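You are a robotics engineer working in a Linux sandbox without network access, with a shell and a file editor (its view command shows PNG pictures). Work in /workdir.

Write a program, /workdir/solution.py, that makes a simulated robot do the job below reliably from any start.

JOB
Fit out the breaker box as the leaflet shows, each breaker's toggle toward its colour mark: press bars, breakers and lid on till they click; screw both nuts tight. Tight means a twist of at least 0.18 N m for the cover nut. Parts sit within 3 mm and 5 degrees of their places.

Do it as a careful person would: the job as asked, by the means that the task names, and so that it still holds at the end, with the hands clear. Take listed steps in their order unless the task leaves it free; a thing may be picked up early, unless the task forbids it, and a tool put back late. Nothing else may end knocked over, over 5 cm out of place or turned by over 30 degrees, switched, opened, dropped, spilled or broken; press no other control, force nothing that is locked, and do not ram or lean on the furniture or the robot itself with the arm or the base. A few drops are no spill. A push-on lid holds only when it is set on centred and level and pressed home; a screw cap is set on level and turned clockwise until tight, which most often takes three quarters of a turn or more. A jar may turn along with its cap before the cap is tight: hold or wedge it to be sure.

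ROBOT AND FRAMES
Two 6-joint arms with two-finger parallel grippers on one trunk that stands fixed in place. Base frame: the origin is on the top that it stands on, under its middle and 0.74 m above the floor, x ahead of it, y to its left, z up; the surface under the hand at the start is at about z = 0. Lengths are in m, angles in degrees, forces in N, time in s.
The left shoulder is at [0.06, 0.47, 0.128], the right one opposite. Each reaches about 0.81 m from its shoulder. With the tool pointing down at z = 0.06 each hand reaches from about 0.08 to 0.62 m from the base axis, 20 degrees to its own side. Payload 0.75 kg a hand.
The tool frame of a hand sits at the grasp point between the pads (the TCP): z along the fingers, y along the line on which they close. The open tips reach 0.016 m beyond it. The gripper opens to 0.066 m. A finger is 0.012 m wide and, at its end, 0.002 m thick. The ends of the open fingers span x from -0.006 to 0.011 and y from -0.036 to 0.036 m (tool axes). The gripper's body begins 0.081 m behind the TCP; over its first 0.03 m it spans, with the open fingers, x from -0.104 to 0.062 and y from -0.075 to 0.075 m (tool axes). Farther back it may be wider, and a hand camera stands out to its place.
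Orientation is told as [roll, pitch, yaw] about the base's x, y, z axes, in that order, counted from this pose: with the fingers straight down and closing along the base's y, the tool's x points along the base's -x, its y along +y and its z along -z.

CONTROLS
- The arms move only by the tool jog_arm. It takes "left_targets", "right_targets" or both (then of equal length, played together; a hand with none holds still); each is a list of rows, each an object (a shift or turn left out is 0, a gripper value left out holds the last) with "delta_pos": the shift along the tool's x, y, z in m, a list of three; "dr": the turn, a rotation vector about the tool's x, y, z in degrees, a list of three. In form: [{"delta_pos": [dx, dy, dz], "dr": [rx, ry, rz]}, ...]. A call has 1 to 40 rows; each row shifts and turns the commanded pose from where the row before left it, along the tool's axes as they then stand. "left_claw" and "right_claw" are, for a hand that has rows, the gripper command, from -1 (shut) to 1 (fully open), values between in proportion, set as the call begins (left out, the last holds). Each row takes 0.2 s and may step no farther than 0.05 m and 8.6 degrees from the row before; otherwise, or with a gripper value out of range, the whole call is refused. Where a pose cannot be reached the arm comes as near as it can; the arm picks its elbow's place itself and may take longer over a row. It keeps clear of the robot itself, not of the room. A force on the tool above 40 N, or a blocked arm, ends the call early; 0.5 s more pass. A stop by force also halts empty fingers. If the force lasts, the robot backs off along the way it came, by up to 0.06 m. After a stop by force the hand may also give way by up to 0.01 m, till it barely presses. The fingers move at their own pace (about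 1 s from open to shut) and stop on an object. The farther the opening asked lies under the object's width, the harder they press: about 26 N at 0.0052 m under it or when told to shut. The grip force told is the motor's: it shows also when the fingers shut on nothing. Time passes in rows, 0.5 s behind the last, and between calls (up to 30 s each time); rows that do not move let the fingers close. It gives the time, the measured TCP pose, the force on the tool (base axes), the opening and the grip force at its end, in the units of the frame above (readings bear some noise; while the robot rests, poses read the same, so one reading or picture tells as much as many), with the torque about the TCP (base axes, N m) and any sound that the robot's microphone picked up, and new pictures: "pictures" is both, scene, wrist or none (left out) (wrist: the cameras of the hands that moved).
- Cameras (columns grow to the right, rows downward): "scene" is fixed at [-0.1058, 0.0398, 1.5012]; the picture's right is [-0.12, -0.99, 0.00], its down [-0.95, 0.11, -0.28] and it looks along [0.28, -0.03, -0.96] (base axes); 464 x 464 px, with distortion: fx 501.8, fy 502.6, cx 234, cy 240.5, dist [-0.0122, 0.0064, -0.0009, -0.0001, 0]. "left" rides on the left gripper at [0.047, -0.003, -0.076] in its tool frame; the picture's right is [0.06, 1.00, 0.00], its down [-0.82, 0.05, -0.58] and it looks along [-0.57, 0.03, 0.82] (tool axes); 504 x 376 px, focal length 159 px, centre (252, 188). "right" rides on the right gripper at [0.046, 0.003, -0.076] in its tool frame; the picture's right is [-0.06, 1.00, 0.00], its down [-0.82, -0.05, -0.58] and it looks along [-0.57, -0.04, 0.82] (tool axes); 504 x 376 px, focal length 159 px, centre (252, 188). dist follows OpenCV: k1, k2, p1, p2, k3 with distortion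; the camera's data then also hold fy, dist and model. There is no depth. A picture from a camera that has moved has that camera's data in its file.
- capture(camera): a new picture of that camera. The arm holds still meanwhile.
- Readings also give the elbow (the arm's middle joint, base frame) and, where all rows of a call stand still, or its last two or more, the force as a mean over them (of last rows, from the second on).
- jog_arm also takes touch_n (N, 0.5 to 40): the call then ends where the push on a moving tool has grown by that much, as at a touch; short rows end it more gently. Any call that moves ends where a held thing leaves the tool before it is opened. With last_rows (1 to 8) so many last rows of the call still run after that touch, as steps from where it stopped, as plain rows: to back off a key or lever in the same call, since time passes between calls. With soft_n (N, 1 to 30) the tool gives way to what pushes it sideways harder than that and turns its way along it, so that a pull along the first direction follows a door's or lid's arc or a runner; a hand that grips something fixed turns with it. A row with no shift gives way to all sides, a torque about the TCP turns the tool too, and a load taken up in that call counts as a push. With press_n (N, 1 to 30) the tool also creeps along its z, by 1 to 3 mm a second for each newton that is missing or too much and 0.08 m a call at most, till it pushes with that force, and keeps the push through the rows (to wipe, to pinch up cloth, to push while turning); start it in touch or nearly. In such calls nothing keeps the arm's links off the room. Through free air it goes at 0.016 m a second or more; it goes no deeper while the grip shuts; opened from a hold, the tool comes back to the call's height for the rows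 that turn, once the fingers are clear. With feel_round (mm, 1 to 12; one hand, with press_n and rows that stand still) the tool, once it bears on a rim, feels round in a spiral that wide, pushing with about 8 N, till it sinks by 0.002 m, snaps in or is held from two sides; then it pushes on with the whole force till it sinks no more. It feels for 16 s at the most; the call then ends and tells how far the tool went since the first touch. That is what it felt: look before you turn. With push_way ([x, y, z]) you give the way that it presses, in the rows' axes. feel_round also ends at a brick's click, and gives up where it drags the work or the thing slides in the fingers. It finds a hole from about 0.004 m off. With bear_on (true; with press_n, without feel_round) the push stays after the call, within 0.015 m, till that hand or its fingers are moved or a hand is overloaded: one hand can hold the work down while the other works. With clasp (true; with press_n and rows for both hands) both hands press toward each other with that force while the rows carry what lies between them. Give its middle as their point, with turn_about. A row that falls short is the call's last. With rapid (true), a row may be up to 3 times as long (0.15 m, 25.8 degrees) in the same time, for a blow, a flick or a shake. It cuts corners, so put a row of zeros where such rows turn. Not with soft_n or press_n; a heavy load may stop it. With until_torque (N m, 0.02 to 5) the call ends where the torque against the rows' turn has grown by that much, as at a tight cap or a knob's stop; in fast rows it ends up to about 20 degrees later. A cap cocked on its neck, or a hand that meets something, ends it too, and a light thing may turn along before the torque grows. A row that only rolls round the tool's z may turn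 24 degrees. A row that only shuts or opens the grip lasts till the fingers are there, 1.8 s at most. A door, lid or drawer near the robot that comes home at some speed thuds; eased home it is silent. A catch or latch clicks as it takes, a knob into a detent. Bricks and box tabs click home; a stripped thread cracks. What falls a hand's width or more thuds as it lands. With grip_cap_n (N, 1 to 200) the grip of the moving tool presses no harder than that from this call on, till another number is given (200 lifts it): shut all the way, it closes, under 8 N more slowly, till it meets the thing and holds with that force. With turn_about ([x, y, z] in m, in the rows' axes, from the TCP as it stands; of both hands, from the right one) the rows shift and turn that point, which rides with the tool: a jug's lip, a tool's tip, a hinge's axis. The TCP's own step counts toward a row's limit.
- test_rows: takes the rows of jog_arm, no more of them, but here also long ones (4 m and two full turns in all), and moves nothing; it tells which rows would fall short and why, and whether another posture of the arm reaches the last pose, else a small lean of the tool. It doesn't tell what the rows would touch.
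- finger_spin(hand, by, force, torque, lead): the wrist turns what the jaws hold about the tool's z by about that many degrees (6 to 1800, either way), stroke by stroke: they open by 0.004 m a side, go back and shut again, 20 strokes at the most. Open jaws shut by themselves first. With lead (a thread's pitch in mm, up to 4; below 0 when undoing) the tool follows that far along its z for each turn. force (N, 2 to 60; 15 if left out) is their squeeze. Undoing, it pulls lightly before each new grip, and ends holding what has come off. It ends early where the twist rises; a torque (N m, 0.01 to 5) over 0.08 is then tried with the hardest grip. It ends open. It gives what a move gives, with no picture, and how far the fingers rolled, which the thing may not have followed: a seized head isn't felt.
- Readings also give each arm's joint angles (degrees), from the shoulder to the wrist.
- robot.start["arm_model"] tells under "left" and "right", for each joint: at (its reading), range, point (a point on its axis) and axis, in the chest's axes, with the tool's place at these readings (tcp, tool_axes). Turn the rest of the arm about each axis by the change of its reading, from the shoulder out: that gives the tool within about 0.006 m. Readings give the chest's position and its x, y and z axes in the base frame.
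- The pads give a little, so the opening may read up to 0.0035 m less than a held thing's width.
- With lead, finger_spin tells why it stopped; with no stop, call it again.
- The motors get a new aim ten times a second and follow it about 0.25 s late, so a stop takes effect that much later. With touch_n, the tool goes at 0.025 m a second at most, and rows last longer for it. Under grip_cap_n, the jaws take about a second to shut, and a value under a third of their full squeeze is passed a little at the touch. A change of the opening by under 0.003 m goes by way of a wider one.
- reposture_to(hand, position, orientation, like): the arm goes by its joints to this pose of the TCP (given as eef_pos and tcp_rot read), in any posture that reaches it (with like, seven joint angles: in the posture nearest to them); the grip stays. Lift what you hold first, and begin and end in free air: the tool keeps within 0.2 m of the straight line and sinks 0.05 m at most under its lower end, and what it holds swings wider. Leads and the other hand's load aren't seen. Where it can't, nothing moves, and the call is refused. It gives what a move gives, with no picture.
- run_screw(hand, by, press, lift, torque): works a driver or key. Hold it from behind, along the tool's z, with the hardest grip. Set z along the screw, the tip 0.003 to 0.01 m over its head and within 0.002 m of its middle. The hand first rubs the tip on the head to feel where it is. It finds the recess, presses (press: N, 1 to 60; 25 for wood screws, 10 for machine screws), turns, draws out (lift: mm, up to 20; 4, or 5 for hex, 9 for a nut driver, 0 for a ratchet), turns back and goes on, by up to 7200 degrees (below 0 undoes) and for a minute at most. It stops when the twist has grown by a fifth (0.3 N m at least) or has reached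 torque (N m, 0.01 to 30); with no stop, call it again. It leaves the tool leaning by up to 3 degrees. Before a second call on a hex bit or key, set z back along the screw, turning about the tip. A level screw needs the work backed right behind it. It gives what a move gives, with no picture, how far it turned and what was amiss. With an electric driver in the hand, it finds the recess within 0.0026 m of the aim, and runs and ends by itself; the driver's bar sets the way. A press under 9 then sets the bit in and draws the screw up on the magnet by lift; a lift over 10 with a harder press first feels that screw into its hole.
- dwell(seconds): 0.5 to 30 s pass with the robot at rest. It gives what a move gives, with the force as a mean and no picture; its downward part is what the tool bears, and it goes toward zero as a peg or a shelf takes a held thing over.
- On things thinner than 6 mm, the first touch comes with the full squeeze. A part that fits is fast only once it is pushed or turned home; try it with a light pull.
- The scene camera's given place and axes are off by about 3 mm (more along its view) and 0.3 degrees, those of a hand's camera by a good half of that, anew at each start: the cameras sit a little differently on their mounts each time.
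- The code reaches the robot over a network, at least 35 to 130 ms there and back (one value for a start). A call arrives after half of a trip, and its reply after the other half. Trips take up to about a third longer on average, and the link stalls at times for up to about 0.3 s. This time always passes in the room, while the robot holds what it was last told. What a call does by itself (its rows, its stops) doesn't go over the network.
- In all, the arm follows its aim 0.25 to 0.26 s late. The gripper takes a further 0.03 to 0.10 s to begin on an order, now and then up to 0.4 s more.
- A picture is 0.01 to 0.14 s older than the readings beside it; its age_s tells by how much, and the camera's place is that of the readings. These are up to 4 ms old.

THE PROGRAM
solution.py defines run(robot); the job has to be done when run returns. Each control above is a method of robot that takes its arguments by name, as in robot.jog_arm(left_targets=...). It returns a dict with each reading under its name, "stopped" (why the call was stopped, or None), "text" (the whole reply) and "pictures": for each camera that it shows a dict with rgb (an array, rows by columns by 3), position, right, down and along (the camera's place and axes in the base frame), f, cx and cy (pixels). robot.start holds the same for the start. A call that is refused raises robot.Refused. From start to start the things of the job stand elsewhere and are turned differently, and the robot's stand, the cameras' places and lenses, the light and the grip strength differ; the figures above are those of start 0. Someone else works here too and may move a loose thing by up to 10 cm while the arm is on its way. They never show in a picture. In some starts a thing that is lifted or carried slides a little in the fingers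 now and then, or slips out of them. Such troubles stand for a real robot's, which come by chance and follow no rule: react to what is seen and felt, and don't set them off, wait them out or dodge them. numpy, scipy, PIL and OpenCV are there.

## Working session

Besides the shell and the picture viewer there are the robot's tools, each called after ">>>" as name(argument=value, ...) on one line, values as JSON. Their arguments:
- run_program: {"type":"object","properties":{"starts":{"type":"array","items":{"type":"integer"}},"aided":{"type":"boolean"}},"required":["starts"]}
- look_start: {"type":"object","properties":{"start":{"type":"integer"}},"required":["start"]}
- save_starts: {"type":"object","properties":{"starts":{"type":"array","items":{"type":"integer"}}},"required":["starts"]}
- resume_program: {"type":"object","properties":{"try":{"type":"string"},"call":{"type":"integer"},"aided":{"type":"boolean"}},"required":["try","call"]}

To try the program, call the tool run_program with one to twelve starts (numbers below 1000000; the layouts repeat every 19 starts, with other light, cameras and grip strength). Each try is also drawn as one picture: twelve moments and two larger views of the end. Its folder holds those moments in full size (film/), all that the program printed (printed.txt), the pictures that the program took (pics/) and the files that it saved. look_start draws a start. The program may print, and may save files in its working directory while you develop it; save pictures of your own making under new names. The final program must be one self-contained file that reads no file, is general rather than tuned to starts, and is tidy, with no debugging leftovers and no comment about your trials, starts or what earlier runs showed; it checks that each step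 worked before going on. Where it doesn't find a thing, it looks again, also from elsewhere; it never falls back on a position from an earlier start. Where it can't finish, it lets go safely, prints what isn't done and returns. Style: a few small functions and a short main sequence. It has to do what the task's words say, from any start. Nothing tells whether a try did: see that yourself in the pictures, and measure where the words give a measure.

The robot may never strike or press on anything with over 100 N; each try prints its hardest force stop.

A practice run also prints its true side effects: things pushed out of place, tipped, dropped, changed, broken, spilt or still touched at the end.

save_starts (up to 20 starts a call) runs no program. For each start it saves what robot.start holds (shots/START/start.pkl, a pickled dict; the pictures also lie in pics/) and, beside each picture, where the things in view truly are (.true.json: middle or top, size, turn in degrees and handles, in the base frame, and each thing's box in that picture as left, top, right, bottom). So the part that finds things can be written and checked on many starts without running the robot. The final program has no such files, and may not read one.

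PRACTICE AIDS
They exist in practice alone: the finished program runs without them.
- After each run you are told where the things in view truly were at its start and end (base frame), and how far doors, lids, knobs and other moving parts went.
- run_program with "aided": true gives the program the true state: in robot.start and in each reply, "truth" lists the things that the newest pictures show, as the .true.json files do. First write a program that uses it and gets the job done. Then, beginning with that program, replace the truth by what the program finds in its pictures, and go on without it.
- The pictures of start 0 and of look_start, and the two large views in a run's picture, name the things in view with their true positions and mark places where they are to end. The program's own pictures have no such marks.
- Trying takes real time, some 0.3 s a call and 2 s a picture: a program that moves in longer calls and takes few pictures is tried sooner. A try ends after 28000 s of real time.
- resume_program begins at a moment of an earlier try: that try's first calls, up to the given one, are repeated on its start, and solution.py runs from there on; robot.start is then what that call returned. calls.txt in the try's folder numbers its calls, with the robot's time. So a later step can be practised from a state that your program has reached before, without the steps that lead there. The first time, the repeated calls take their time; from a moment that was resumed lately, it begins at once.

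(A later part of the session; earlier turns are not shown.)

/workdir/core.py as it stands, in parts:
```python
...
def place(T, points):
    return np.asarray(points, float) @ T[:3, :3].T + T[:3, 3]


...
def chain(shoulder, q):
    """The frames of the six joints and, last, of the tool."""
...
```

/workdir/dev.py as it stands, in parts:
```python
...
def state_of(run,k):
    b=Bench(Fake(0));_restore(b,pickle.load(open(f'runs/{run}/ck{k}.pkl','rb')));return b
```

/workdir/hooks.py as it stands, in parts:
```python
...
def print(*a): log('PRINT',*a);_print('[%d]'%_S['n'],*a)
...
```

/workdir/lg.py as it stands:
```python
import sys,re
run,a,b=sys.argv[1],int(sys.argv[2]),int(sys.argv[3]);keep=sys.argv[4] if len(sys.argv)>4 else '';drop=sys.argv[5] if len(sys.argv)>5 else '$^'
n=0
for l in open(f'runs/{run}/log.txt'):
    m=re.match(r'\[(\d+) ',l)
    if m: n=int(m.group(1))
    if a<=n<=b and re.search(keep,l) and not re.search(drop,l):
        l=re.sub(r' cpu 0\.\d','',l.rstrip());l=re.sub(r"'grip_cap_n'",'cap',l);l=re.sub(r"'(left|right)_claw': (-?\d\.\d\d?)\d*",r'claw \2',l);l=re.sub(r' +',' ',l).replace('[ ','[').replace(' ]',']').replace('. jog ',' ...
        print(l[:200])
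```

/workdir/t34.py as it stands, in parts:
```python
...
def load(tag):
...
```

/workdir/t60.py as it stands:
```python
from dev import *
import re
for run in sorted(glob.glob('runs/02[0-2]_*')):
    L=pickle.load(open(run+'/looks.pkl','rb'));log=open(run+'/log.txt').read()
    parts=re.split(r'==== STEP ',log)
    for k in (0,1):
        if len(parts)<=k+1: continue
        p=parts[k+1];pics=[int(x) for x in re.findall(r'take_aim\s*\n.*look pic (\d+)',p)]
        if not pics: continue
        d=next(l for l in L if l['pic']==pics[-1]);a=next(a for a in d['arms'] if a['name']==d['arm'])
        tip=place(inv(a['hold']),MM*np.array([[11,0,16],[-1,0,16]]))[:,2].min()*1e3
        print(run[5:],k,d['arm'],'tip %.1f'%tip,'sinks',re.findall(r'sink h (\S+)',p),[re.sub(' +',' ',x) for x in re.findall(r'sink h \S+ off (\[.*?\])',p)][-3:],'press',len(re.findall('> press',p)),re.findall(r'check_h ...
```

```bash
cd /workdir && python3 lg.py 023_start37 320 460 '' 'ident|look pic|\. jog . [0-9]+ \{.(left|right)_claw.: 1.0\}|STOCK (comb|cover|nut|lid)' | cut -c1-175
```

```text
[320 519] r 5 [315.4 -38.3 115.9] F [-0 -0 -5] Tz 0.04 gap 50.2
[320 519] < insert None cpu 1.0
[320 519] ==== STEP 9 yellow breaker open 0 cpu 82
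[320 519] < plan yellow breaker right cost 1.2 lean 10 w 45 final True from [297.6 -184.2 9] yaw -0.0 tilt 0.2 to [313 -42.4 16.4] yaw 0.0 tilt 0.0
[320 519] > pick_up
[321 522] r 9 {claw 0.84} [300.4 -195.7 121.8] F [2 2 3] Tz 0.01 gap 61.1
[322 522] refit yellow breaker 0.72 (0.72) [0.1 -0.3 -1.3] [0.2 -0 0.1] | true-est [2.3 -5.4 1.6] yaw 0 tilt 0
[323 523] r 1 [301.8 -197.2 121.8] F [4 6 0] Tz -0.01 gap 61.1
[324 524] r 3 [301.7 -197.5 98.8] F [1 2 4] Tz 0.03 gap 61.1
[325 525] r 1 [300.8 -198.3 95.7] F [1 2 4] Tz 0.02 gap 61.1
[325 525] < settle True [-0.4 -0.4 1] [0.3 -0 -0.1]
[326 525] refit yellow breaker 0.70 (0.70) [-0.4 0.3 -0] [0 -0 0.1] | true-est [2.7 -5.7 1.6] yaw 0 tilt 0
[327 526] r 5 [301.5 -196.4 76.2] F [1 0 4] Tz 0.01 gap 61.1
[328 527] r 2 [300.9 -197 70.6] F [1 1 3] Tz 0.07 gap 61.1
[329 529] r 3 {claw -1.0} [300.2 -197.2 69.2] F [-1 -0 4] Tz -0.01 gap 44.2
[330 531] r 8 [299 -198.7 113.6] F [-0 -0 -5] Tz -0.06 gap 45.5
[331 531] < check_hold m-0.05 slid 44.3 far 0.56 | true-est [2.9 -8.8 1.3] yaw 0 tilt 13
[331 531] !! pick_up the yellow breaker has slid in the fingers
[331 531] PRINT Mishap: the yellow breaker has slid in the fingers.
[331 531] > get_clear
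[331 531] > set_down
[332 532] r 11 [300.9 -196.9 122.5] F [1 1 4] Tz 0.04 gap 0.0 STOPPED stopped in row 2 (right hand): the held thing left the tool; the commanded pose is now the measured one
[332 532] !! set_down the yellow breaker is no longer held as it was
[332 532] !! get_clear the yellow breaker is no longer held as it was
[332 532] PRINT Mishap: the yellow breaker is no longer held as it was.
[332 532] > get_clear
[333 534] r 3 {claw -0.81} [300.8 -197.2 119.8] F [2 2 2] Tz 0.0 gap 6.0
[334 536] r 6 [300.2 -199.9 172.7] F [-1 -1 -4] Tz 0.0 gap 6.0
[334 536] > take_stock [0.3 -0.19 0.12]
[350 559] < search [] cpu 10.0
[350 559] < search []
[350 559] < take_stock missing []
 STOCK yellow breaker [296.4 -195.7 18.2] yaw -179.9 tilt 89.3 | true-est [1.5 -5.6 -0.6] yaw 124 tilt 90 cpu 10.2
[350 559] < plan yellow breaker right cost 7.1 lean 45 w 45 final False from [296.4 -195.7 18.2] yaw -179.9 tilt 89.3 to [313.1 -189.6 9] yaw -90.0 tilt 0.0 cpu 13.3
[350 559] > pick_up
[351 586] r 11 {claw 0.84} [296.3 -261.4 81.7] F [2 0 4] Tz 0.13 gap 60.6
[352 586] refit yellow breaker 0.45 (0.45) [-3 0.1 -2.9] [0.8 -0.4 0.2] | true-est [4.4 -5.8 2.8] yaw 124 tilt 90
[352 586] < pick_up False
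[352 586] < plan yellow breaker right cost 7.7 lean 50 w 45 final False from [293.4 -195.6 18] yaw 0.3 tilt 89.9 to [233.1 -249.6 9] yaw 120.0 tilt 0.0 cpu 14.0
[352 586] > pick_up
[353 607] r 33 {claw 0.84} [294.7 -265.3 74.6] F [3 -1 3] Tz 0.13 gap 60.6
[354 607] refit yellow breaker 0.69 (0.69) [0.2 0.6 -2.3] [-0.2 0 0.1] | true-est [4.2 -6.4 2.3] yaw 124 tilt 90
[355 608] r 1 [295.5 -265.1 74.3] F [-6 -1 -0] Tz -0.12 gap 60.6
[356 609] r 3 [295.8 -265 45.3] F [2 1 3] Tz 0.12 gap 60.6
[357 610] r 1 [294.3 -264.8 43.4] F [2 -2 3] Tz 0.13 gap 60.6
[357 610] < settle True [0.3 0.7 -0.9] [-0.1 -0 -0.1]
[358 610] refit yellow breaker 0.64 (0.64) [-0.2 0.3 -0.4] [0 0.1 0.1] | true-est [4.4 -6.7 2.7] yaw 124 tilt 90
[359 612] r 4 [293.4 -264.9 24.6] F [2 0 4] Tz 0.09 gap 60.6
[360 612] r 1 [294.1 -265.1 20.4] F [-3 1 4] Tz -0.03 gap 60.3
[361 614] r 3 {claw -1.0} [294.2 -265.4 20.4] F [-0 -1 4] Tz 0.13 gap 44.2
[362 616] r 8 [293.4 -266.8 64.6] F [-0 0 -7] Tz -0.13 gap 44.2
[363 616] < check_hold m-0.05 slid 0.3 far 0.56 | true-est [5.3 -6.3 3.4] yaw -78 tilt 90
[363 616] < pick_up True
[363 616] > set_down
[364 622] r 26 [253.5 -262.3 154.1] F [0 -2 -2] Tz 0.04 gap 44.2 STOPPED stopped in row 21 (right hand): the arm was blocked (upper arm on something outside); the commanded po
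[364 622] !! set_down stopped in row 21 (right hand): the arm was blocked (upper arm on something outside); the commanded pose is now the measured one
[364 622] PRINT Mishap: stopped in row 21 (right hand): the arm was blocked (upper arm on something outside); the commanded pose is now the measured one.
[364 622] > get_clear
[364 622] > set_down
[365 627] r 21 [292.4 -263 58.2] F [1 1 2] Tz 0.11 gap 44.2
[366 628] r 4 [294.4 -264.2 34.4] F [2 0 2] Tz 0.13 gap 44.2
[367 630] r 6 [293.8 -265.5 26.9] F [2 1 3] Tz 0.12 gap 44.2
[368 632] r 6 [294.2 -264.4 21.6] F [1 0 7] Tz 0.2 gap 44.2
[369 633] r 4 [294.7 -264.3 20.7] F [-6 -4 14] Tz 0.03 gap 44.2
[370 634] r 3 [294.9 -264.1 20.6] F [-3 -2 14] Tz 0.09 gap 44.2
[370 634] < sink h 2.8 off [1.9 1.6 2.8] [0.5 -0.1 -0.6]
[371 635] r 1 [295 -264 20.7] F [-1 -2 6] Tz 0.16 gap 44.2
[371 635] > let_go
[372 637] r 3 {claw 0.66} [294.9 -263.9 20.8] F [-0 0 2] Tz -0.08 gap 55.1
[373 638] r 5 [294.6 -264.1 56.6] F [-1 1 -6] Tz -0.13 gap 55.1
[373 638] > take_stock [0.25 -0.26 0.15]
[387 658] < search []
[387 658] < search []
[387 658] < take_stock missing []
 STOCK yellow breaker [298.8 -194.4 17.9] yaw -0.6 tilt 89.5 | true-est [1.6 -4.9 -0.2] yaw 70 tilt 90
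[387 658] < plan yellow breaker right cost 7.3 lean 45 w 45 final False from [298.8 -194.4 17.9] yaw -0.6 tilt 89.5 to [313.1 -189.6 9] yaw 120.0 tilt 0.0 cpu 13.5
[387 658] > pick_up
[388 675] r 11 {claw 0.84} [299.4 -260.4 80.5] F [1 1 4] Tz 0.13 gap 61.1
[389 675] refit yellow breaker 0.00 (0.19) [0 0 0] [0 0 0] | true-est [24.6 16.1 -0.2] yaw 142 tilt 90
[389 675] !! pick_up the yellow breaker is not where it was
[389 675] PRINT Mishap: the yellow breaker is not where it was.
[389 675] > get_clear
[391 679] r 6 [299 -260.5 136.3] F [-1 0 -6] Tz -0.13 gap 66.0
[391 679] > take_stock [0.3 -0.26 0.08]
[405 697] < search [] cpu 8.5
[405 697] < search []
[405 697] < take_stock missing []
 STOCK yellow breaker [352.1 -144.6 17.9] yaw 1.9 tilt 89.9 | true-est [1.6 -5.8 0.2] yaw 94 tilt 90 cpu 9.0
[405 697] < plan yellow breaker right cost 7.7 lean 50 w 45 final False from [352.1 -144.6 17.9] yaw 1.9 tilt 89.9 to [233.1 -249.6 9] yaw 120.0 tilt 0.0 cpu 12.7
[405 697] > pick_up
[406 725] r 31 {claw 0.84} [353.8 -217.8 77] F [2 -0 4] Tz 0.15 gap 61.1
[407 725] refit yellow breaker 0.71 (0.71) [-2.6 0.2 -2.4] [-0.1 0.1 0.1] | true-est [4.2 -6 2.5] yaw 94 tilt 90
[408 726] r 1 [350.4 -216.1 74.4] F [-7 -4 1] Tz -0.12 gap 61.1
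[409 728] r 3 [350 -212.6 42.6] F [2 -1 3] Tz 0.11 gap 61.1
[410 728] r 1 [351.1 -211.8 42.2] F [0 0 0] Tz 0.11 gap 61.1
[411 729] r 1 [350.7 -212.9 41.4] F [4 2 0] Tz 0.07 gap 61.1
[411 729] < settle False [-1.1 1.5 -2.8] [-0.5 0.1 0.1]
[412 729] refit yellow breaker 0.65 (0.65) [-0.2 0.1 -0.5] [-0.1 -0 0.1] | true-est [4.4 -6.1 2.9] yaw 94 tilt 90
[413 731] r 4 [351.7 -215.4 23.4] F [2 1 4] Tz 0.15 gap 61.1
[414 731] r 1 [352.2 -215.3 20.6] F [1 -2 6] Tz 0.12 gap 61.1
[415 733] r 3 {claw -1.0} [352.4 -215 20.6] F [0 0 7] Tz -0.09 gap 44.2
[416 735] r 8 [350.2 -216 64.1] F [-1 -0 -6] Tz -0.11 gap 44.2
[417 735] < check_hold m-0.05 slid 0.4 far 0.55 | true-est [4.4 -5.9 3.1] yaw -71 tilt 90
[417 735] < pick_up True
[417 735] > set_down
[418 741] r 26 [252.4 -249.4 153.2] F [-2 -0 -0] Tz -0.12 gap 44.2 STOPPED stopped in row 23 (right hand): the arm was blocked (upper arm on something outside); the commanded 
[418 741] !! set_down stopped in row 23 (right hand): the arm was blocked (upper arm on something outside); the commanded pose is now the measured one
[418 741] PRINT Mishap: stopped in row 23 (right hand): the arm was blocked (upper arm on something outside); the commanded pose is now the measured one.
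[418 741] > get_clear
[418 741] > set_down
[419 746] r 22 [351.6 -213.4 60] F [2 0 2] Tz 0.16 gap 44.2
[420 748] r 4 [351.4 -214 32.7] F [2 1 3] Tz 0.13 gap 44.2
[421 750] r 6 [350.9 -215.5 23.2] F [2 1 3] Tz 0.13 gap 44.2
[422 751] r 6 [352.1 -214.1 20.5] F [0 -2 11] Tz 0.14 gap 44.2
[423 752] r 3 [352.2 -213.8 20.4] F [-0 -2 18] Tz 0.21 gap 44.2
[423 752] < sink h 2.8 off [1.2 1.5 2.8] [0.6 -0.1 -0.4]
[424 753] r 1 [352.3 -213.4 20.6] F [-1 -3 8] Tz 0.09 gap 44.2
[424 753] > let_go
[425 756] r 3 {claw 0.66} [352.4 -213.4 20.6] F [0 1 1] Tz 0.03 gap 55.4
[426 757] r 5 [352.2 -214.4 55] F [-1 -2 -6] Tz -0.15 gap 55.4
[426 757] > take_stock [0.25 -0.25 0.15]
[442 780] < search []
[442 780] < search []
[442 780] < take_stock missing []
 STOCK yellow breaker [350.7 -142.3 16.3] yaw 1.6 tilt 89.3 | true-est [5.2 -6 2.2] yaw 71 tilt 90
[442 780] < plan yellow breaker right cost 7.6 lean 45 w 45 final False from [350.7 -142.3 18.8] yaw 1.6 tilt 89.3 to [313.1 -189.6 9] yaw 120.0 tilt 0.0 cpu 11.8
[442 780] > pick_up
[443 796] r 15 {claw 0.84} [350.5 -208.9 80.4] F [2 -0 3] Tz 0.14 gap 61.1
[444 796] refit yellow breaker 0.59 (0.59) [0.3 -0.7 -3.4] [-0.2 0.4 0.2] | true-est [4.8 -5.3 2.9] yaw 71 tilt 90
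[445 797] r 1 [351.2 -208.4 76.7] F [-7 -3 0] Tz -0.16 gap 61.1
[446 798] r 3 [351.6 -207.1 47.1] F [2 0 1] Tz 0.15 gap 61.1
[446 798] < settle True [-0.7 -0 -1.7] [-0.3 0.4 0]
[447 798] refit yellow breaker 0.54 (0.54) [-0.1 0 0] [-0.1 -0.1 -0] | true-est [5 -5.3 2.8] yaw 71 tilt 90
[448 800] r 4 [351.9 -206.9 29.9] F [1 1 2] Tz 0.14 gap 61.1
[449 801] r 1 [352.4 -207 25.9] F [2 1 4] Tz 0.15 gap 61.1
[450 802] r 3 {claw -1.0} [352.2 -207 25.4] F [0 1 3] Tz -0.05 gap 44.2
[451 805] r 8 [350.7 -207.6 69.1] F [-1 0 -6] Tz -0.06 gap 44.2
[452 805] < check_hold m-0.05 slid 1.4 far 0.55 | true-est [4.8 -6.6 3.8] yaw -95 tilt 90
[452 805] < pick_up True
[452 805] > set_down
[453 812] r 28 [303.5 -196 112.6] F [1 -0 -1] Tz 0.18 gap 0.0 HEARD thud STOPPED stopped in row 28 (right hand): the held thing left the tool; the commanded pose is now the me
[453 812] !! set_down the yellow breaker is no longer held as it was
[453 812] PRINT Mishap: the yellow breaker is no longer held as it was.
[453 812] PRINT Stopped: the yellow breaker could not be fitted Not done: yellow breaker, comb, cover, nut, nut, lid.
[453 812] > get_clear
[454 814] r 3 {claw -0.81} [303.6 -196 112.7] F [-0 -2 -0] Tz 0.16 gap 6.0
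[455 815] r 6 [304.3 -196.9 171.3] F [0 0 -5] Tz 0.12 gap 6.0
[456 823] r 34 [292.3 -448.3 173.3] F [-5 1 -4] Tz 0.01 gap 6.0
[456 823] ==== END cpu 172
```

View /workdir/runs/023_start37/film.png

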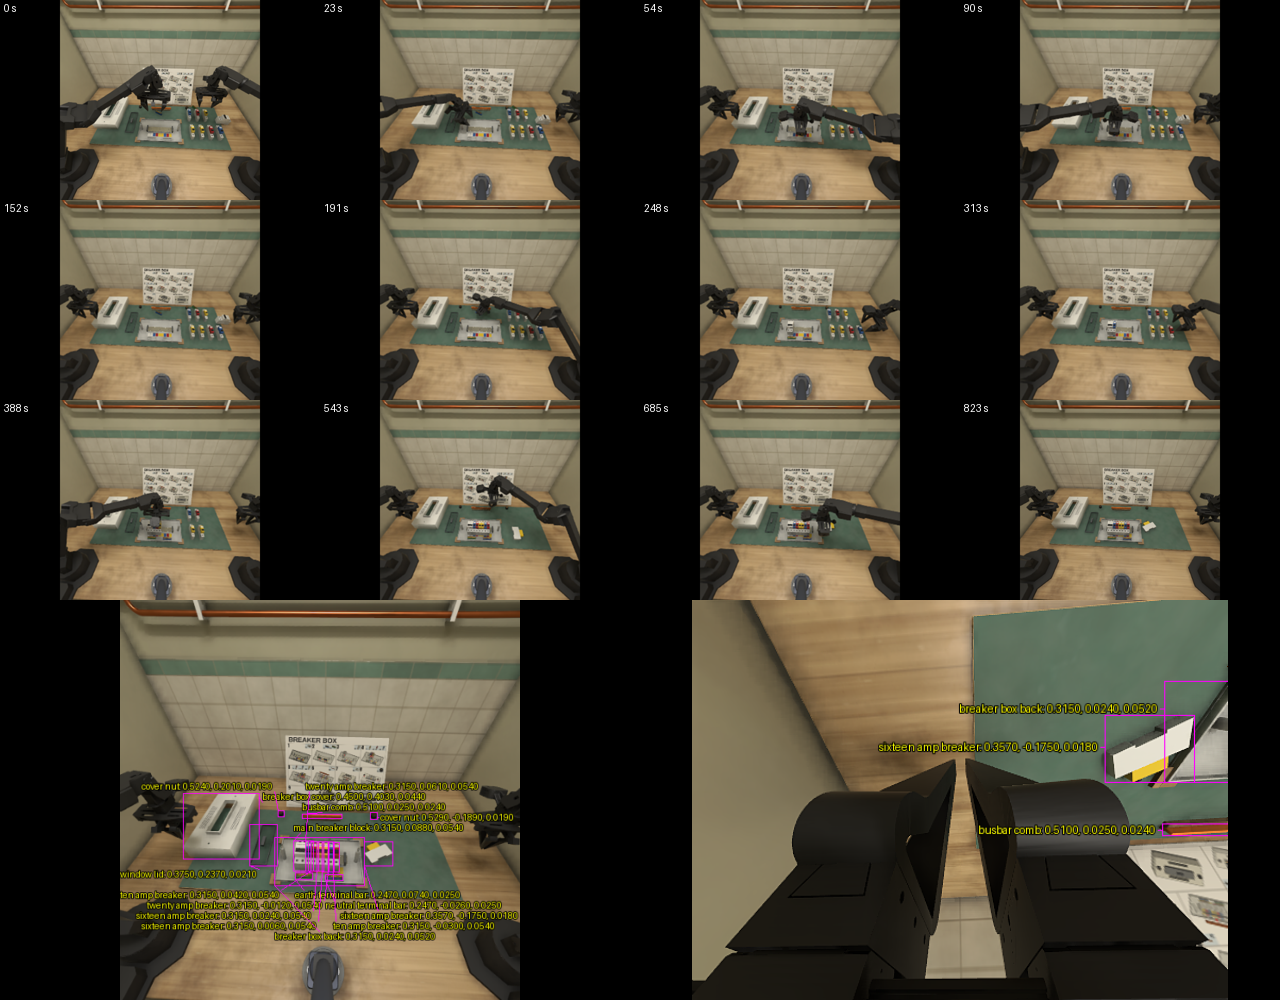

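```bash
cd /workdir && cat > t62.py <<'E'
from dev import *
b=state_of('023_start37',9);a=b.arms[1]
print(b.box[:3,3])
M=pickle.load(open('runs/023_start37/moves.pkl','rb'))
for m in M:
    if m['n'] in (364,418,453):
        q=m['q1'];F=chain(a.shoulder,q);print(m['n'],np.degrees(q).round(),'elbow',F[2][:3,3].round(3),'knee',place(F[1],[0,0,.3]).round(3),'goal',np.degrees(m['goal']).round(),chain(a.shoulder,m['goal'])[2][:3,3].round(3))
# extreme postures over all runs that went well
rows=[]
for run in sorted(glob.glob('runs/02[0-3]_*')):
    try: b=state_of(run[5:],0)
    except Exception: continue
    for m in pickle.load(open(run+'/moves.pkl','rb')):
        a=b.arms[m['arm']=='right'];F=chain(a.shoulder,m['q1']);e=F[2][:3,3]
        rows.append((np.degrees(m['q1'][1]),a.side*(e[1]-b.box[1,3]),e[0],e[2],np.degrees(m['q1'][0])*a.side,bool(m['stop'] and 'block' in m['stop']),run[5:],m['n']))
for r in sorted(rows)[:12]: print(np.round(r[:5],3),r[5:])
print()
for r in sorted(rows,key=lambda r:-r[1])[:12]: print(np.round(r[:5],3),r[5:])
E
python3 t62.py; sed -n 364p runs/023_start37/calls.txt | cut -c1-300; python3 lg.py 023_start52 0 999 'STOPPED|PRINT'; python3 lg.py 023_start32 412 425 '' 'look pic' | cut -c1-170
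```

```text
[0.31 0.03 0.01]
364 [ 51. -37.  56. -12.  29.  65.] elbow [-0.02 -0.57  0.4 ] knee [-0.05 -0.61  0.37] goal [ 75. -31.  67. -71.  34.  98.] [ 0.03 -0.57  0.42]
418 [ 60. -34.  57. -34.  30.  75.] elbow [ 0.   -0.57  0.41] knee [-0.03 -0.62  0.38] goal [ 75. -31.  67. -71.  34.  98.] [ 0.03 -0.57  0.42]
453 [ 59. -12.  50. -67.  22. -96.] elbow [ 0.06 -0.47  0.43] knee [ 0.03 -0.52  0.42] goal [ 59. -11.  50. -66.  22. -96.] [ 0.06 -0.47  0.43]
[-45.33   0.59  -0.1    0.38 -15.11] (False, '020_start20', 340)
[-40.46   0.48  -0.09   0.4    5.04] (False, '023_start26', 119)
[-40.44   0.49  -0.09   0.4    4.21] (False, '023_start26', 117)
[-39.05   0.56  -0.08   0.4   -8.1 ] (False, '020_start20', 338)
[-38.88   0.49  -0.08   0.4    4.23] (False, '023_start26', 127)
[-38.72   0.48  -0.08   0.4    5.1 ] (False, '023_start26', 120)
[-38.66   0.48  -0.08   0.4    4.87] (False, '023_start26', 121)
[-38.15   0.48  -0.08   0.4    4.78] (False, '023_start26', 122)
[-36.65   0.6   -0.02   0.4  -51.05] (True, '023_start37', 364)
[-35.31   0.44  -0.06   0.41   2.95] (False, '023_start22', 62)
[-34.89   0.44  -0.06   0.41   2.01] (False, '021_start29', 62)
[-34.6    0.44  -0.06   0.41   1.47] (False, '023_start26', 62)

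[-34.22   0.6    0.     0.41 -59.72] (True, '023_start37', 418)
[-36.65   0.6   -0.02   0.4  -51.05] (True, '023_start37', 364)
[-30.46   0.6   -0.03   0.42 -26.91] (False, '020_start36', 37)
[-29.63   0.59  -0.03   0.42 -28.33] (False, '023_start32', 37)
[-28.59   0.59  -0.02   0.42 -25.53] (False, '023_start35', 62)
[-45.33   0.59  -0.1    0.38 -15.11] (False, '020_start20', 340)
[-27.42   0.59  -0.02   0.42 -26.45] (False, '023_start23', 37)
[-27.2    0.59  -0.01   0.42 -26.2 ] (False, '022_start27', 37)
[-28.82   0.59  -0.02   0.42 -27.05] (False, '020_start25', 37)
[-28.3    0.59  -0.02   0.42 -26.96] (False, '021_start20', 551)
[-28.12   0.58  -0.02   0.42 -27.01] (False, '020_start20', 326)
[-27.81   0.58  -0.02   0.42 -27.25] (False, '022_start20', 62)
364 621.6 s jog_arm
[437 714] l 14 {'until_torque': 0.15} [318.3 105.7 101.1] F [-2 4 -2] Tz -0.2 gap 25.0 STOPPED stopped in row 4 (left hand): the torque grew by the amount asked; the commanded pose is now the measured
[442 720] l 16 {'until_torque': 0.27} [316.1 107 101.2] F [-1 3 0] Tz -0.17 gap 24.8 STOPPED stopped in row 3 (left hand): the torque grew by the amount asked; the commanded pose is now the measured o
[512 848] r 14 {'until_torque': 0.15} [320.6 -153.2 102] F [-2 -0 0] Tz -0.21 gap 25.0 STOPPED stopped in row 14 (right hand): the torque grew by the amount asked; the commanded pose is now the measur
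[517 857] r 16 {'until_torque': 0.27} [318.1 -155.5 101.7] F [-1 -1 1] Tz -0.27 gap 23.2 STOPPED stopped in row 3 (right hand): the torque grew by the amount asked; the commanded pose is now the measu
[584 948] r 8 [331.7 -63.6 112.4] F [2 3 0] Tz -0.01 gap 0.0 STOPPED stopped in row 8 (right hand): the force on the tool passed its limit at 40 N (the readings are from after the stop); the commanded
[412 640] l 1 [388.8 488.7 128.9] F [7 2 2] Tz -0.01 gap 66.0
[413 641] l 2 [387.7 487.2 108.1] F [1 0 3] Tz -0.04 gap 66.0
[414 642] l 1 [388.7 487.2 105.9] F [-4 0 0] Tz 0.02 gap 66.0
[414 642] < settle True [-1.2 -0.3 -2.2] [0 -0.1 -0]
[415 642] refit cover 0.84 (0.84) [-0.4 0.3 0.4] [0 0.1 -0.1] | true-est [2.4 0.4 -0.4] yaw -120 tilt 0
[416 644] l 4 [388.4 487.2 87.4] F [0 -1 3] Tz 0.01 gap 66.0
[417 645] l 1 [390.3 487.5 84.4] F [-6 -1 0] Tz -0.01 gap 66.0
[418 646] l 3 {claw -1.0} [391 487.6 84.3] F [-6 -1 0] Tz 0.03 gap 52.0
[419 648] l 8 [390.3 487.3 127.8] F [2 0 -7] Tz -0.03 gap 52.0
[420 648] < check_hold m-0.05 slid 0.4 far 0.81 | true-est [1.9 0.3 0.4] yaw -120 tilt 1
[420 648] < pick_up True cpu 1.3
[420 648] > insert
[421 651] l 21 [405.9 443.1 193.4] F [6 -1 2] Tz 0.03 gap 0.0 STOPPED stopped in row 8 (left hand): the held thing left the tool; the commanded pose is now the measured o
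[421 651] !! insert the cover is no longer held as it was
[421 651] PRINT Mishap: the cover is no longer held as it was.
[421 651] > get_clear
[422 653] l 3 {claw -0.81} [405.4 443.5 193.5] F [-3 1 -2] Tz -0.01 gap 6.1
[423 655] l 6 [399.9 445.4 257.2] F [-4 0 -3] Tz 0.02 gap 6.1
[423 655] > take_stock [0.4 0.44 0.19]
[424 659] l 12 {claw 1.0} [284.3 260.6 150.7] F [6 -4 2] Tz 0.01 gap 66.0
```

```bash
cd /workdir && python3 lg.py 023_start52 555 600 '' 'look pic' | cut -c1-150; python3 lg.py 023_start53 570 600 '' 'look pic|claw.: 1.0|STOCK (comb|cover|lid)' | cut -c1-170; python3 lg.py 023_start35 108 135 '' 'look pic|claw.: 1.0|STOCK|ident' | cut -c1-170
```

```text
[555 909] l 3 [315.8 -24.9 116.3] F [0 1 14] Tz 0.12 gap 11.0
[555 909] < sink h 4.1 off [0.2 -0 4.1] [-0.2 0.1 0.1]
[556 910] l 1 [315.8 -25.7 116.7] F [-6 11 -1] Tz 0.02 gap 11.0
[557 911] l 2 [315.5 -25.9 121.6] F [0 -0 -4] Tz 0.06 gap 11.0
[558 912] l 1 [315.6 -25.5 120.5] F [2 -4 -2] Tz -0.01 gap 11.0
[559 913] l 1 [315.5 -24.2 116.9] F [4 -10 4] Tz 0.02 gap 11.0
[560 914] l 1 [315.7 -24.6 117.1] F [-4 4 -1] Tz -0.01 gap 11.0
[561 914] l 1 [315.6 -25.5 117.1] F [-3 2 1] Tz -0.01 gap 11.0
[562 915] l 1 [315.7 -25.6 117.1] F [-5 4 -0] Tz -0.03 gap 11.0
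[562 915] < settle False [-0.8 -0.6 -2.7] [-0.3 0 0.1]
[563 917] l 6 [315.7 -25.1 116.1] F [0 -3 14] Tz 0.03 gap 11.0
[564 918] l 3 [315.8 -25.1 116] F [-5 4 13] Tz 0.13 gap 11.0
[564 918] < sink h 3.8 off [-0.7 -0.3 3.8] [-0.4 -0 0.3]
[565 919] l 1 [315.8 -25.1 116] F [-5 4 5] Tz 0.0 gap 11.0
[566 920] l 2 [316.4 -24.7 121.2] F [-7 10 -4] Tz -0.06 gap 11.0
[567 921] l 1 [315.9 -24.4 117.8] F [8 -14 0] Tz 0.03 gap 11.0
[568 922] l 1 [315.7 -24.3 117.9] F [4 -8 -3] Tz 0.06 gap 11.0
[569 923] l 1 [315.5 -24.4 118.1] F [3 -4 -3] Tz -0.02 gap 11.0
[570 924] l 1 [315.2 -24.7 118.4] F [-0 -1 -3] Tz 0.04 gap 11.0
[570 924] < settle True [0.4 0.2 -1.1] [0.1 -0.2 -0]
[571 926] l 6 [315.5 -24.4 114.8] F [2 -2 5] Tz 0.13 gap 11.0
[572 927] l 3 [315.5 -24.4 114.8] F [-0 4 5] Tz 0.01 gap 11.0
[572 927] < sink h 2.7 off [0.9 0.3 2.7] [-0.4 -0.2 0]
[573 928] l 1 [315.5 -24.4 115.1] F [-5 7 -1] Tz 0.02 gap 11.0
[573 928] > let_go
[574 929] l 3 {claw -0.48} [316.1 -24.8 114.3] F [4 -5 3] Tz -0.04 gap 17.0
[575 931] l 5 [316.1 -25 154.2] F [-2 1 -3] Tz -0.01 gap 17.0
[575 931] < insert None cpu 1.7
[575 931] > press yellow breaker y0 push 0
[575 931] > press yellow breaker y-18 push 0
[575 931] > press red breaker y18 push 0
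[575 931] > press blue breaker y-36 push 0
[576 936] l 20 [288.4 430.3 165.1] F [6 -2 2] Tz 0.0 gap 17.0
[577 940] r 18 {claw 0.0} [334 -65.8 125.2] F [3 3 12] Tz -0.02 gap 32.6
[578 940] sight True 0.60 n2540 [0.9 0.7 0.5] [0.1 -0.2 0]
[579 942] r 3 {claw -1.0} [331.4 -66.6 113] F [3 3 13] Tz -0.03 gap 0.0
[580 943] r 1 [331.5 -66.3 113.1] F [-5 -12 6] Tz -0.01 gap 0.0
[581 944] r 1 [331.6 -65.3 113.3] F [-6 -13 7] Tz -0.03 gap 0.0
[582 944] r 1 [332.2 -64.5 113.3] F [-5 -14 7] Tz 0.01 gap 0.0
[582 944] < settle False [0.8 -0.5 3.4] [-0.3 -0.1 0.1]
[583 946] r 3 [332 -64.6 112.4] F [-0 -7 27] Tz 0.02 gap 0.0 HEARD snap
[584 948] r 8 [331.7 -63.6 112.4] F [2 3 0] Tz -0.01 gap 0.0 STOPPED stopped in row 8 (right hand): the force on the tool passed its limit at 40 N (th
[585 950] r 9 [331.9 -63.8 112.5] F [-5 -8 14] Tz -0.01 gap 0.0
[586 952] r 6 [332.1 -63.8 112.4] F [3 6 -1] Tz -0.02 gap 0.0
[587 953] r 2 [331.2 -64 124.7] F [-4 -6 -2] Tz 0.01 gap 0.0
[588 958] r 18 [288.4 -460.7 167.5] F [6 0 1] Tz -0.01 gap 0.0
[588 958] ==== END cpu 102
[570 878] l 1 [311.6 66.1 100.6] F [-3 4 -2] Tz 0.03 gap 51.9
[570 878] > let_go
[571 880] l 3 {claw 0.73} [311.1 65.7 100.5] F [-0 2 1] Tz -0.01 gap 58.0
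[572 882] l 5 [310.6 66.2 144.2] F [0 0 -3] Tz 0.01 gap 58.0
[572 882] < insert None cpu 1.9
[573 883] > look_at_seat
[574 883] < look_at_seat 0.82 [-0.2 -0 -1] [0.1 0 -0] | true-est [0.9 5.9 0.2] yaw -180 tilt 0
[574 883] ==== STEP 12 nut open 0 cpu 102
[574 883] < plan nut left cost 0.9 lean 5 w 25 final True from [497.9 309.6 9.8] yaw -149.6 tilt 3.0 to [313 193.1 86.6] yaw -149.9 tilt 0.0 cpu 1.0
[574 883] > pick_up
[575 888] l 15 {claw 0.24} [501.1 308.3 84.3] F [1 -0 3] Tz -0.04 gap 40.9
[576 888] refit nut 0.00 (0.00) [0 0 0] [0 0 0] | true-est [9.9 47.8 0.2] yaw -84 tilt 0
[576 888] !! pick_up the nut is not where it was
[576 888] PRINT Mishap: the nut is not where it was.
[576 888] > get_clear
[577 890] l 3 {claw 0.42} [500.8 308 83] F [0 -0 2] Tz -0.04 gap 47.0
[578 892] l 6 [500.4 307.7 141.8] F [0 1 -3] Tz -0.01 gap 47.0
[578 892] > take_stock [0.5 0.3 0.08]
[590 907] ident nut 0.47 [515 379.8 7] yaw 20.2 tilt 3.1
[590 907] < search [] cpu 1.3
[590 907] < search []
[590 907] < take_stock missing []
 STOCK nut [270 -106.3 9.2] yaw 0.3 tilt 0.0 | true-est [2 6.3 0.8] yaw -111 tilt 0
 STOCK nut [515 379.8 9.7] yaw 20.2 tilt 3.1 | true-est [0.9 7.7 0.3] yaw -84 tilt 0 cpu 1.5
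[590 907] < plan nut left cost 0.9 lean 5 w 25 final True from [515 379.8 9.7] yaw -159.8 tilt 3.1 to [313 193.1 86.6] yaw -149.9 tilt 0.0 cpu 1.0
[590 907] > pick_up
[591 912] l 9 {claw 0.24} [515.5 380.9 79.4] F [1 -0 3] Tz 0.0 gap 40.9
[592 912] refit nut 0.44 (0.44) [-1 1.1 -0.1] [-2.9 -1 -0.1] | true-est [2 6.1 0.5] yaw -84 tilt 0
[593 913] l 1 [514.6 381.9 73] F [9 -2 -0] Tz -0.02 gap 40.9
[594 914] l 2 [515 383.4 55.2] F [1 -0 3] Tz -0.02 gap 40.9
[595 915] l 1 [516.4 384.3 52.3] F [-4 1 2] Tz -0.01 gap 40.9
[595 915] < settle True [-0.7 0.7 -1.6] [-0.3 -0.1 -0]
[596 915] refit nut 0.42 (0.42) [0 0 0] [0 0 -0.5] | true-est [1.9 6.1 0.4] yaw -84 tilt 0
[597 916] l 4 [515.5 385.9 34] F [2 -0 2] Tz -0.06 gap 40.9
[598 917] l 2 [516 383.1 30.5] F [-7 2 -0] Tz -0.05 gap 40.9
[599 919] l 3 {claw -1.0} [517.2 382.3 30.8] F [-6 1 2] Tz -0.04 gap 24.1
[600 921] l 8 [517 381.2 78.3] F [0 -0 -4] Tz 0.03 gap 24.1
[108 212] r 1 [249.3 -126.8 72.1] F [-1 -2 2] Tz -0.03 gap 10.8
[108 212] < settle True [-0.7 -0.6 0.4] [-0.6 -0.2 -0.1]
[109 213] r 3 [249.6 -125.9 53.1] F [-0 2 3] Tz -0.02 gap 10.8
[109 213] > take_aim
[110 213] sight True 0.60 n869 [0.1 0.1 0.1] [0 -0 0]
[110 213] < check_hold m0.12 slid 0.0 far 0.36 | true-est [2.4 5 1.1] yaw -180 tilt 2
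[111 215] r 2 [249.6 -126.1 47.5] F [0 0 3] Tz -0.01 gap 10.8
[111 215] < settle True [-0.4 0.1 -1] [0.1 0.1 0.1]
[112 216] r 6 [250.6 -125.7 40.5] F [-1 2 3] Tz 0.05 gap 10.8
[113 218] r 4 [250.2 -125.6 39.4] F [-1 -2 12] Tz 0.0 gap 10.8 HEARD snap
[113 218] < sink h 0.0 off [0.1 0.7 -0.5] [0.2 0.2 0.1]
[113 218] > let_go
[114 219] r 3 {claw -0.48} [249.5 -126.4 35.8] F [-1 -3 8] Tz -0.02 gap 17.6
[115 220] r 5 [251.1 -122.8 41.8] F [0 2 1] Tz 0.02 gap 16.8 STOPPED stopped in row 4 (right hand): the held thing left the tool; the commanded pose is now the measured o
[115 220] !! let_go stopped in row 4 (right hand): the held thing left the tool; the commanded pose is now the measured one
[115 220] !! insert stopped in row 4 (right hand): the held thing left the tool; the commanded pose is now the measured one
[115 220] PRINT Mishap: stopped in row 4 (right hand): the held thing left the tool; the commanded pose is now the measured one.
[115 220] > get_clear
[116 222] r 3 {claw -0.30} [251.3 -122.3 41.5] F [1 3 1] Tz 0.01 gap 22.8
[117 224] r 6 [250.6 -124.6 101.2] F [0 0 -4] Tz 0.03 gap 22.8
[117 224] > take_stock [0.25 -0.12 0.04]
[128 239] r 16 [290.6 -434.5 171.2] F [6 1 -0] Tz -0.01 gap 65.6
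```

```bash
cd /workdir && sed -i 's/02\[0-2\]_/023_/' t60.py && python3 t60.py | cut -c1-170; for r in runs/017_* runs/018_* runs/019_*; do echo $r $(awk '/STEP 2 /{exit} /HEARD/{sub(/.*HEARD /,"");printf "%s; ",$0} /> let_go/{printf "LG "} /STEP 1/{printf "| "}' $r/log.txt); done; grep -n "relax" runs/017_start0/solution.py | head; python3 lg.py 023_start52 528 556 '' 'look pic' | cut -c1-150
```

```text
023_start22 0 right tip 8.7 sinks ['0.0'] ['[-0.3 -0.4 0.8]'] press 0 [-7.1  5.9 -0.7]
023_start22 1 left tip 10.6 sinks ['3.3', '2.4', '2.4'] ['[ 0.5 -0.7 3.3]', '[-0.2 0.1 -0.6]', '[-0.5 -0.5 -0.2]'] press 0 [-6.   6.   0.7]
023_start23 0 right tip 9.8 sinks ['0.0'] ['[0.1 0.8 0.7]'] press 0 [ 1.1 -6.1 -0.7]
023_start23 1 left tip 11.0 sinks ['0.0'] ['[ 0.4 -0.3 0.7]'] press 0 [ 2.  -5.1 -0.3]
023_start26 0 right tip 9.4 sinks ['0.0'] ['[0.5 0.9 0.6]'] press 0 [-0.3 -1.3 -0.6]
023_start26 1 left tip 9.5 sinks ['0.0'] ['[ 0.4 -0.6 0.1]'] press 0 [ 0.2 -1.5 -0.3]
023_start32 0 left tip 9.7 sinks ['0.0'] ['[-0. 0.3 1.2]'] press 0 [ 1.3 -0.3 -0.7]
023_start32 1 right tip 6.7 sinks ['2.4', '2.4', '2.4'] ['[0.3 0.1 0. ]', '[ 0.1 0.3 -0. ]', '[-0.8 -0.1 0.1]'] press 2 [ 0.9 -0.7  1.9]
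023_start35 0 right tip 10.8 sinks ['0.0'] ['[-0.3 0.4 -0.2]'] press 0 [3.2 6.  0.8]
023_start35 1 right tip 9.7 sinks ['0.0'] ['[ 0.1 0.7 -0.5]'] press 0 [2.4 5.  1.1]
023_start37 0 right tip 9.2 sinks ['0.0'] ['[-0.3 0.3 0.6]'] press 0 [ 1.9 -5.9 -0.2]
023_start37 1 right tip 9.9 sinks ['0.0'] ['[-0.2 0.6 -0.5]'] press 0 [ 2.1 -5.1 -0.1]
023_start52 0 right tip 10.5 sinks ['0.0'] ['[-0.2 0.6 0.2]'] press 0 [  1.8 -12.5  -0.3]
023_start52 1 right tip 9.6 sinks ['0.0'] ['[0.8 0.5 0.8]'] press 0 [  2. -12.   0.]
023_start53 0 left tip 7.6 sinks ['0.0'] ['[ 0.2 -1.1 -2.3]'] press 1 [1.4 7.7 2.1]
023_start53 1 right tip 8.3 sinks ['0.0'] ['[ 0.1 0.5 -0.1]'] press 0 [1.6 7.2 0.4]
runs/017_start0 LG
runs/017_start1 snap; LG | snap; LG
runs/018_start19 snap; LG | snap; LG
runs/018_start21 snap; LG | snap; LG
runs/019_start24 LG snap; pop; snap; LG | snap; LG
runs/019_start28 snap; LG | LG snap; LG
runs/019_start31 snap; LG | snap; LG
runs/019_start36
693:    def relax(self):
1221:    arm.relax()
1280:        arm.relax()
1358:    arm.relax()
[528 877] l 1 [379.4 189.1 54.9] F [2 -2 1] Tz 0.01 gap 24.5
[528 877] < settle True [0.8 0.8 -3.4] [0.2 0.1 0.1]
[529 877] refit lid 0.40 (0.40) [-0.4 -0 -0.5] [-0 0 0.1] | true-est [0.9 -12.4 -0.6] yaw 90 tilt 0
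[530 878] l 4 [377.4 189.5 37.4] F [1 -1 3] Tz 0.03 gap 24.5
[531 879] l 1 [379 187.7 36.9] F [-5 4 7] Tz 0.03 gap 24.8
[532 881] l 3 {claw -1.0} [379.6 186.7 36.8] F [-7 6 6] Tz 0.02 gap 11.0
[533 883] l 8 [379.1 187.9 80.3] F [-1 1 -4] Tz -0.05 gap 11.0
[534 883] < check_hold m-0.05 slid 0.7 far 0.38 | true-est [2.4 -11.8 -1.6] yaw 90 tilt 1
[534 883] < pick_up True
[534 883] > insert
[535 888] l 19 [316.8 -26.3 146.2] F [-8 13 -5] Tz 0.01 gap 11.0
[535 888] > take_aim
[536 888] sight True 0.64 n1574 [1.5 0.5 -0] [0 -0.1 0]
[536 888] < check_hold m0.04 slid 0.0 far 0.58 | true-est [1 -14.4 -1.6] yaw 0 tilt 1
[537 889] l 1 [314.7 -28.1 142.6] F [-1 2 1] Tz 0.06 gap 11.0
[538 890] l 1 [313.7 -28.1 142.3] F [-5 8 -4] Tz -0.03 gap 11.0
[539 891] l 1 [315.9 -27.2 142.7] F [3 -7 1] Tz -0.01 gap 11.0
[539 891] < settle False [0.3 -0 0.3] [0.7 -0 -0]
[540 892] l 3 [316.8 -27.8 127.3] F [8 -14 2] Tz -0.02 gap 11.0
[540 892] > take_aim
[541 892] sight True 0.60 n1716 [0.1 0.1 0.1] [-0 0 0]
[541 892] < check_hold m0.12 slid 0.0 far 0.45 | true-est [0 -14.7 -0.9] yaw 0 tilt 1
[542 894] l 2 [316.8 -27.3 122.7] F [7 -13 1] Tz 0.0 gap 11.0
[543 895] l 1 [314.2 -26.4 121.8] F [4 -5 -2] Tz 0.05 gap 11.0
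[544 896] l 1 [315.1 -27.2 123.1] F [0 0 -2] Tz -0.02 gap 11.0
[544 896] < settle True [-0.4 -0.1 0.7] [0.1 0 -0.2]
[545 898] l 6 [315.3 -26.9 118.9] F [7 -11 6] Tz 0.07 gap 11.0
[546 899] l 6 [315.3 -27 117] F [-6 9 3] Tz 0.09 gap 11.0
[547 901] l 3 [315.3 -27.1 116.9] F [-6 8 4] Tz 0.12 gap 11.0
[547 901] < sink h 5.2 off [-0 -0.5 5.2] [-0.7 -0.3 0.1]
[548 901] l 1 [315.3 -27.3 117] F [-3 3 2] Tz -0.02 gap 11.0
[549 902] l 2 [315.9 -27 123.6] F [-6 12 -4] Tz 0.03 gap 11.0
[549 902] > take_aim
[550 902] sight True 0.58 n1730 [-0.1 0.2 -0.2] [0 0 -0]
[550 902] < check_hold m0.07 slid 1.6 far 0.38 | true-est [1 -13.4 -0.4] yaw -1 tilt 3
[551 904] l 1 [315.2 -23.1 118.7] F [6 -14 0] Tz -0.02 gap 11.0
[552 905] l 1 [315.3 -23.1 119.3] F [-5 11 -4] Tz 0.02 gap 11.0
[553 906] l 1 [315.7 -24.8 119.7] F [-6 11 -2] Tz -0.03 gap 11.0
[553 906] < settle True [0.1 0.2 -1.2] [0.1 0 0.2]
[554 908] l 6 [315.6 -24.9 119.4] F [1 -0 16] Tz 0.05 gap 11.0
[555 909] l 3 [315.8 -24.9 116.3] F [0 1 14] Tz 0.12 gap 11.0
[555 909] < sink h 4.1 off [0.2 -0 4.1] [-0.2 0.1 0.1]
[556 910] l 1 [315.8 -25.7 116.7] F [-6 11 -1] Tz 0.02 gap 11.0
```

```bash
cd /workdir && for r in runs/02[0-3]_*; do echo $(basename $r) $(awk '/STEP 14/{f=1} f&&/sink h/{sub(/.*sink h /,"");sub(/ off/,"");sub(/\] .*/,"]");gsub(/ +/," ");printf "%s ",$0} f&&/> press/{printf "PRESS "} f&&/HEARD/{sub(/.*HEARD /,"");printf "%s ",$0}' $r/log.txt); done | cut -c1-260
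```

```text
020_start20
020_start25
020_start28 2.4 [0.3 0.2 1.5] snap 0.0 [-0. 0.2 0.5]
020_start36 2.4 [ 0.3 -0.5 1. ] snap 0.0 [-0.3 -0.5 0.3]
021_start20
021_start25 snap 0.0 [-0.1 -1.1 0.2]
021_start29 2.4 [-0.5 -0.3 2.1] snap 0.0 [-0.3 -0.8 0.1]
021_start30 2.4 [-0.5 -0.9 1.4] 2.4 [-1.9 -1.7 -1.1] 4.5 [0.4 0.6 4.5] 2.4 [-0.7 -1.4 -2. ] snap
022_start20 2.4 [-0.7 -1.1 1.1] 4.0 [-0.5 -1.4 4. ] 2.4 [-1.4 -1.6 1.3] snap
022_start27 2.4 [-0.1 -0.7 1.2] snap 0.0 [-0.2 -1.3 0. ]
022_start33
022_start34
023_start22 snap 0.0 [-0. -0.2 -0. ]
023_start23 snap 0.0 [-0.2 0.1 0.5]
023_start26 2.4 [-0.1 -0.4 1. ] snap 0.0 [ 0.1 -0.5 0.3]
023_start32 2.4 [-0. -0.3 1.4] snap 0.0 [ 0.4 -0. 0.9]
023_start35 2.4 [-0.9 -1.7 0. ] snap pop 3.0 [ 0.5 -1.8 3. ] snap 0.0 [-0.9 -2.4 -0.1]
023_start37
023_start52 5.2 [-0. -0.5 5.2] 4.1 [ 0.2 -0. 4.1] 3.8 [-0.7 -0.3 3.8] 2.7 [0.9 0.3 2.7] PRESS PRESS PRESS PRESS snap
023_start53 snap 0.0 [ 0. -0.5 0.2]
```

```bash
cd /workdir && awk '/STEP 1 /{f=1} /STEP 2 /{exit} f' runs/023_start32/log.txt | grep -v "look pic" | sed -n '3,22p' | sed 's/  */ /g' | cut -c1-150; cat > t63.py <<'E'
from dev import *
import collections
D=collections.defaultdict(list)
for run in sorted(glob.glob('runs/02[1-3]_*')):
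    b=state_of(run[5:],0);M=pickle.load(open(run+'/moves.pkl','rb'))
    for i,m in enumerate(M[:-1]):
        if M[i+1]['load'] and not m['load'] and m['by']=='pick_up':
            a=b.arms[m['arm']=='right'];p=M[i-1];z=lambda q:chain(a.shoulder,q)[-1][2,3]*1e3
            D[M[i+1]['load'][-7:]].append((z(p['q0'])-z(p['goal']),z(p['q1'])-z(p['goal']),z(m['q1'])-z(p['goal']),np.hypot(*(chain(a.shoulder,m['q1'])[4][:2,3]-a.shoulder[:2]))*1e3))
for k,v in D.items():
    v=np.array(v);print(k,len(v),v.mean(0).round(1),v.std(0).round(1),v.min(0).round(1),v.max(0).round(1))
v=np.concatenate(list(D.values()))
for lo in range(150,600,75):
    s=v[(v[:,3]>=lo)&(v[:,3]<lo+75)]
    if len(s): print(lo,len(s),s.mean(0).round(1),s.std(0).round(1))
E
python3 t63.py
```

```text
[89 174] > pick_up 
[90 178] . jog l 18 [288.9 440.4 165.7] F [ 5. -1. 0.] Tz 0.0 gap 16.7
[91 183] . jog r 18 {'right_claw': -0.2727272727272727} [391.4 -60.3 81.7] F [2. 2. 4.] Tz 0.02 gap 24.1
[92 183] refit neutral bar 0.54 (0.54) [ 2.2 -1.3 0.4] [-1. -1.1 0.4] | true-est [ 1.1 0.3 -0.9] yaw 28 tilt 0
[93 184] . jog r 1 [391.8 -60.7 80.8] F [-2. -3. -1.] Tz 0.0 gap 24.1
[94 185] . jog r 3 [393.9 -60.4 53.5] F [1. 2. 3.] Tz -0.05 gap 24.1
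[94 185] < settle True [ 0.8 0.4 -3.4] [-0.4 -0.1 0.1] cpu 0.0
[95 185] refit neutral bar 0.51 (0.51) [-0.1 -0.1 -0.5] [-0. -0. -0.1] | true-est [ 1.3 0.4 -0.4] yaw 28 tilt 0
[96 187] . jog r 4 [393.4 -62.2 32.9] F [1. 2. 3.] Tz -0.02 gap 24.1
[97 188] . jog r 1 [392.9 -62.6 27.8] F [ 8. 10. -2.] Tz 0.03 gap 24.1
[98 189] . jog r 3 {'right_claw': -1.0} [392. -62.6 28.3] F [ 2. 4. -1.] Tz -0.02 gap 10.9
[99 192] . jog r 8 [392.6 -61.8 73.2] F [-0. -1. -5.] Tz 0.02 gap 10.9
[100 192] < check_hold m-0.05 slid 0.4 far 0.40 | true-est [1.2 0.9 0.9] yaw 28 tilt 0 cpu 0.2
[100 192] < pick_up True cpu 0.7
[100 192] > insert 
[101 198] . jog r 29 [192.6 39.2 69.5] F [0. 2. 3.] Tz -0.03 gap 10.9
[101 198] > take_aim 
[102 198] sight True 0.58 n841 [0.3 0.7 0.2] [ 0. -0. 0.1]
[102 198] < check_hold m0.04 slid 0.0 far 0.38 | true-est [ 1.3 -0.8 1.4] yaw -180 tilt 1 cpu 0.2
[103 199] . jog r 1 [192.3 38.4 61.6] F [0. 3. 2.] Tz 0.01 gap 10.9
rth bar 16 [  2.8  -1.9  -2.5 502.5] [ 2.2  1.2  1.3 36.2] [ -0.9  -5.   -5.3 400.1] [  6.8  -0.2  -0.8 552.8]
ral bar 16 [  2.4  -2.   -2.6 523.4] [ 2.1  1.9  1.5 40. ] [ -3.   -6.6  -6.1 419.7] [  5.3   2.9   1.5 564.8]
n block 15 [  2.7  -1.4  -2.  344.2] [ 1.1  0.9  1.  92.9] [  0.7  -3.2  -4.1 137.8] [  4.2   0.2  -0.5 506.2]
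breaker 109 [  3.1  -1.3  -2.  327. ] [ 1.   0.7  0.8 76.6] [  0.3  -3.9  -4.2 192.2] [  5.5   0.5   0.3 472.5]
comb 13 [  2.   -1.4  -2.1 554.1] [ 1.4  0.7  0.6 14.4] [ -0.7  -2.8  -2.8 534.7] [  4.   -0.3  -1.  580.9]
cover 13 [  2.7  -1.2  -1.8 306.5] [ 1.1  0.6  0.6 33. ] [  0.9  -2.2  -3.2 250.1] [  5.2  -0.3  -1.  353.6]
nut 24 [  2.1  -1.5  -2.2 463.7] [ 1.1  1.2  1.3 81. ] [ -0.1  -3.8  -4.6 259. ] [  4.3   1.4   1.  550.7]
lid 12 [  2.7  -0.2  -0.1 390.5] [ 0.8  0.6  0.6 75. ] [  1.6  -1.4  -1.1 274.4] [  4.3   1.1   1.  522. ]
150 6 [  3.5  -1.   -1.3 202.2] [0.9 0.7 0.8 8. ]
225 57 [  2.9  -1.3  -1.9 262.8] [ 0.8  0.7  0.8 20. ]
300 35 [  2.9  -1.2  -1.8 335.8] [ 1.1  0.8  0.9 19.3]
375 51 [  3.1  -1.2  -1.9 409.7] [ 1.1  0.8  1.  18.9]
450 32 [  2.5  -1.9  -2.5 486.2] [ 1.5  1.3  1.3 23.6]
525 36 [  2.2  -1.6  -2.2 546.9] [ 2.   1.4  1.3 13. ]
```

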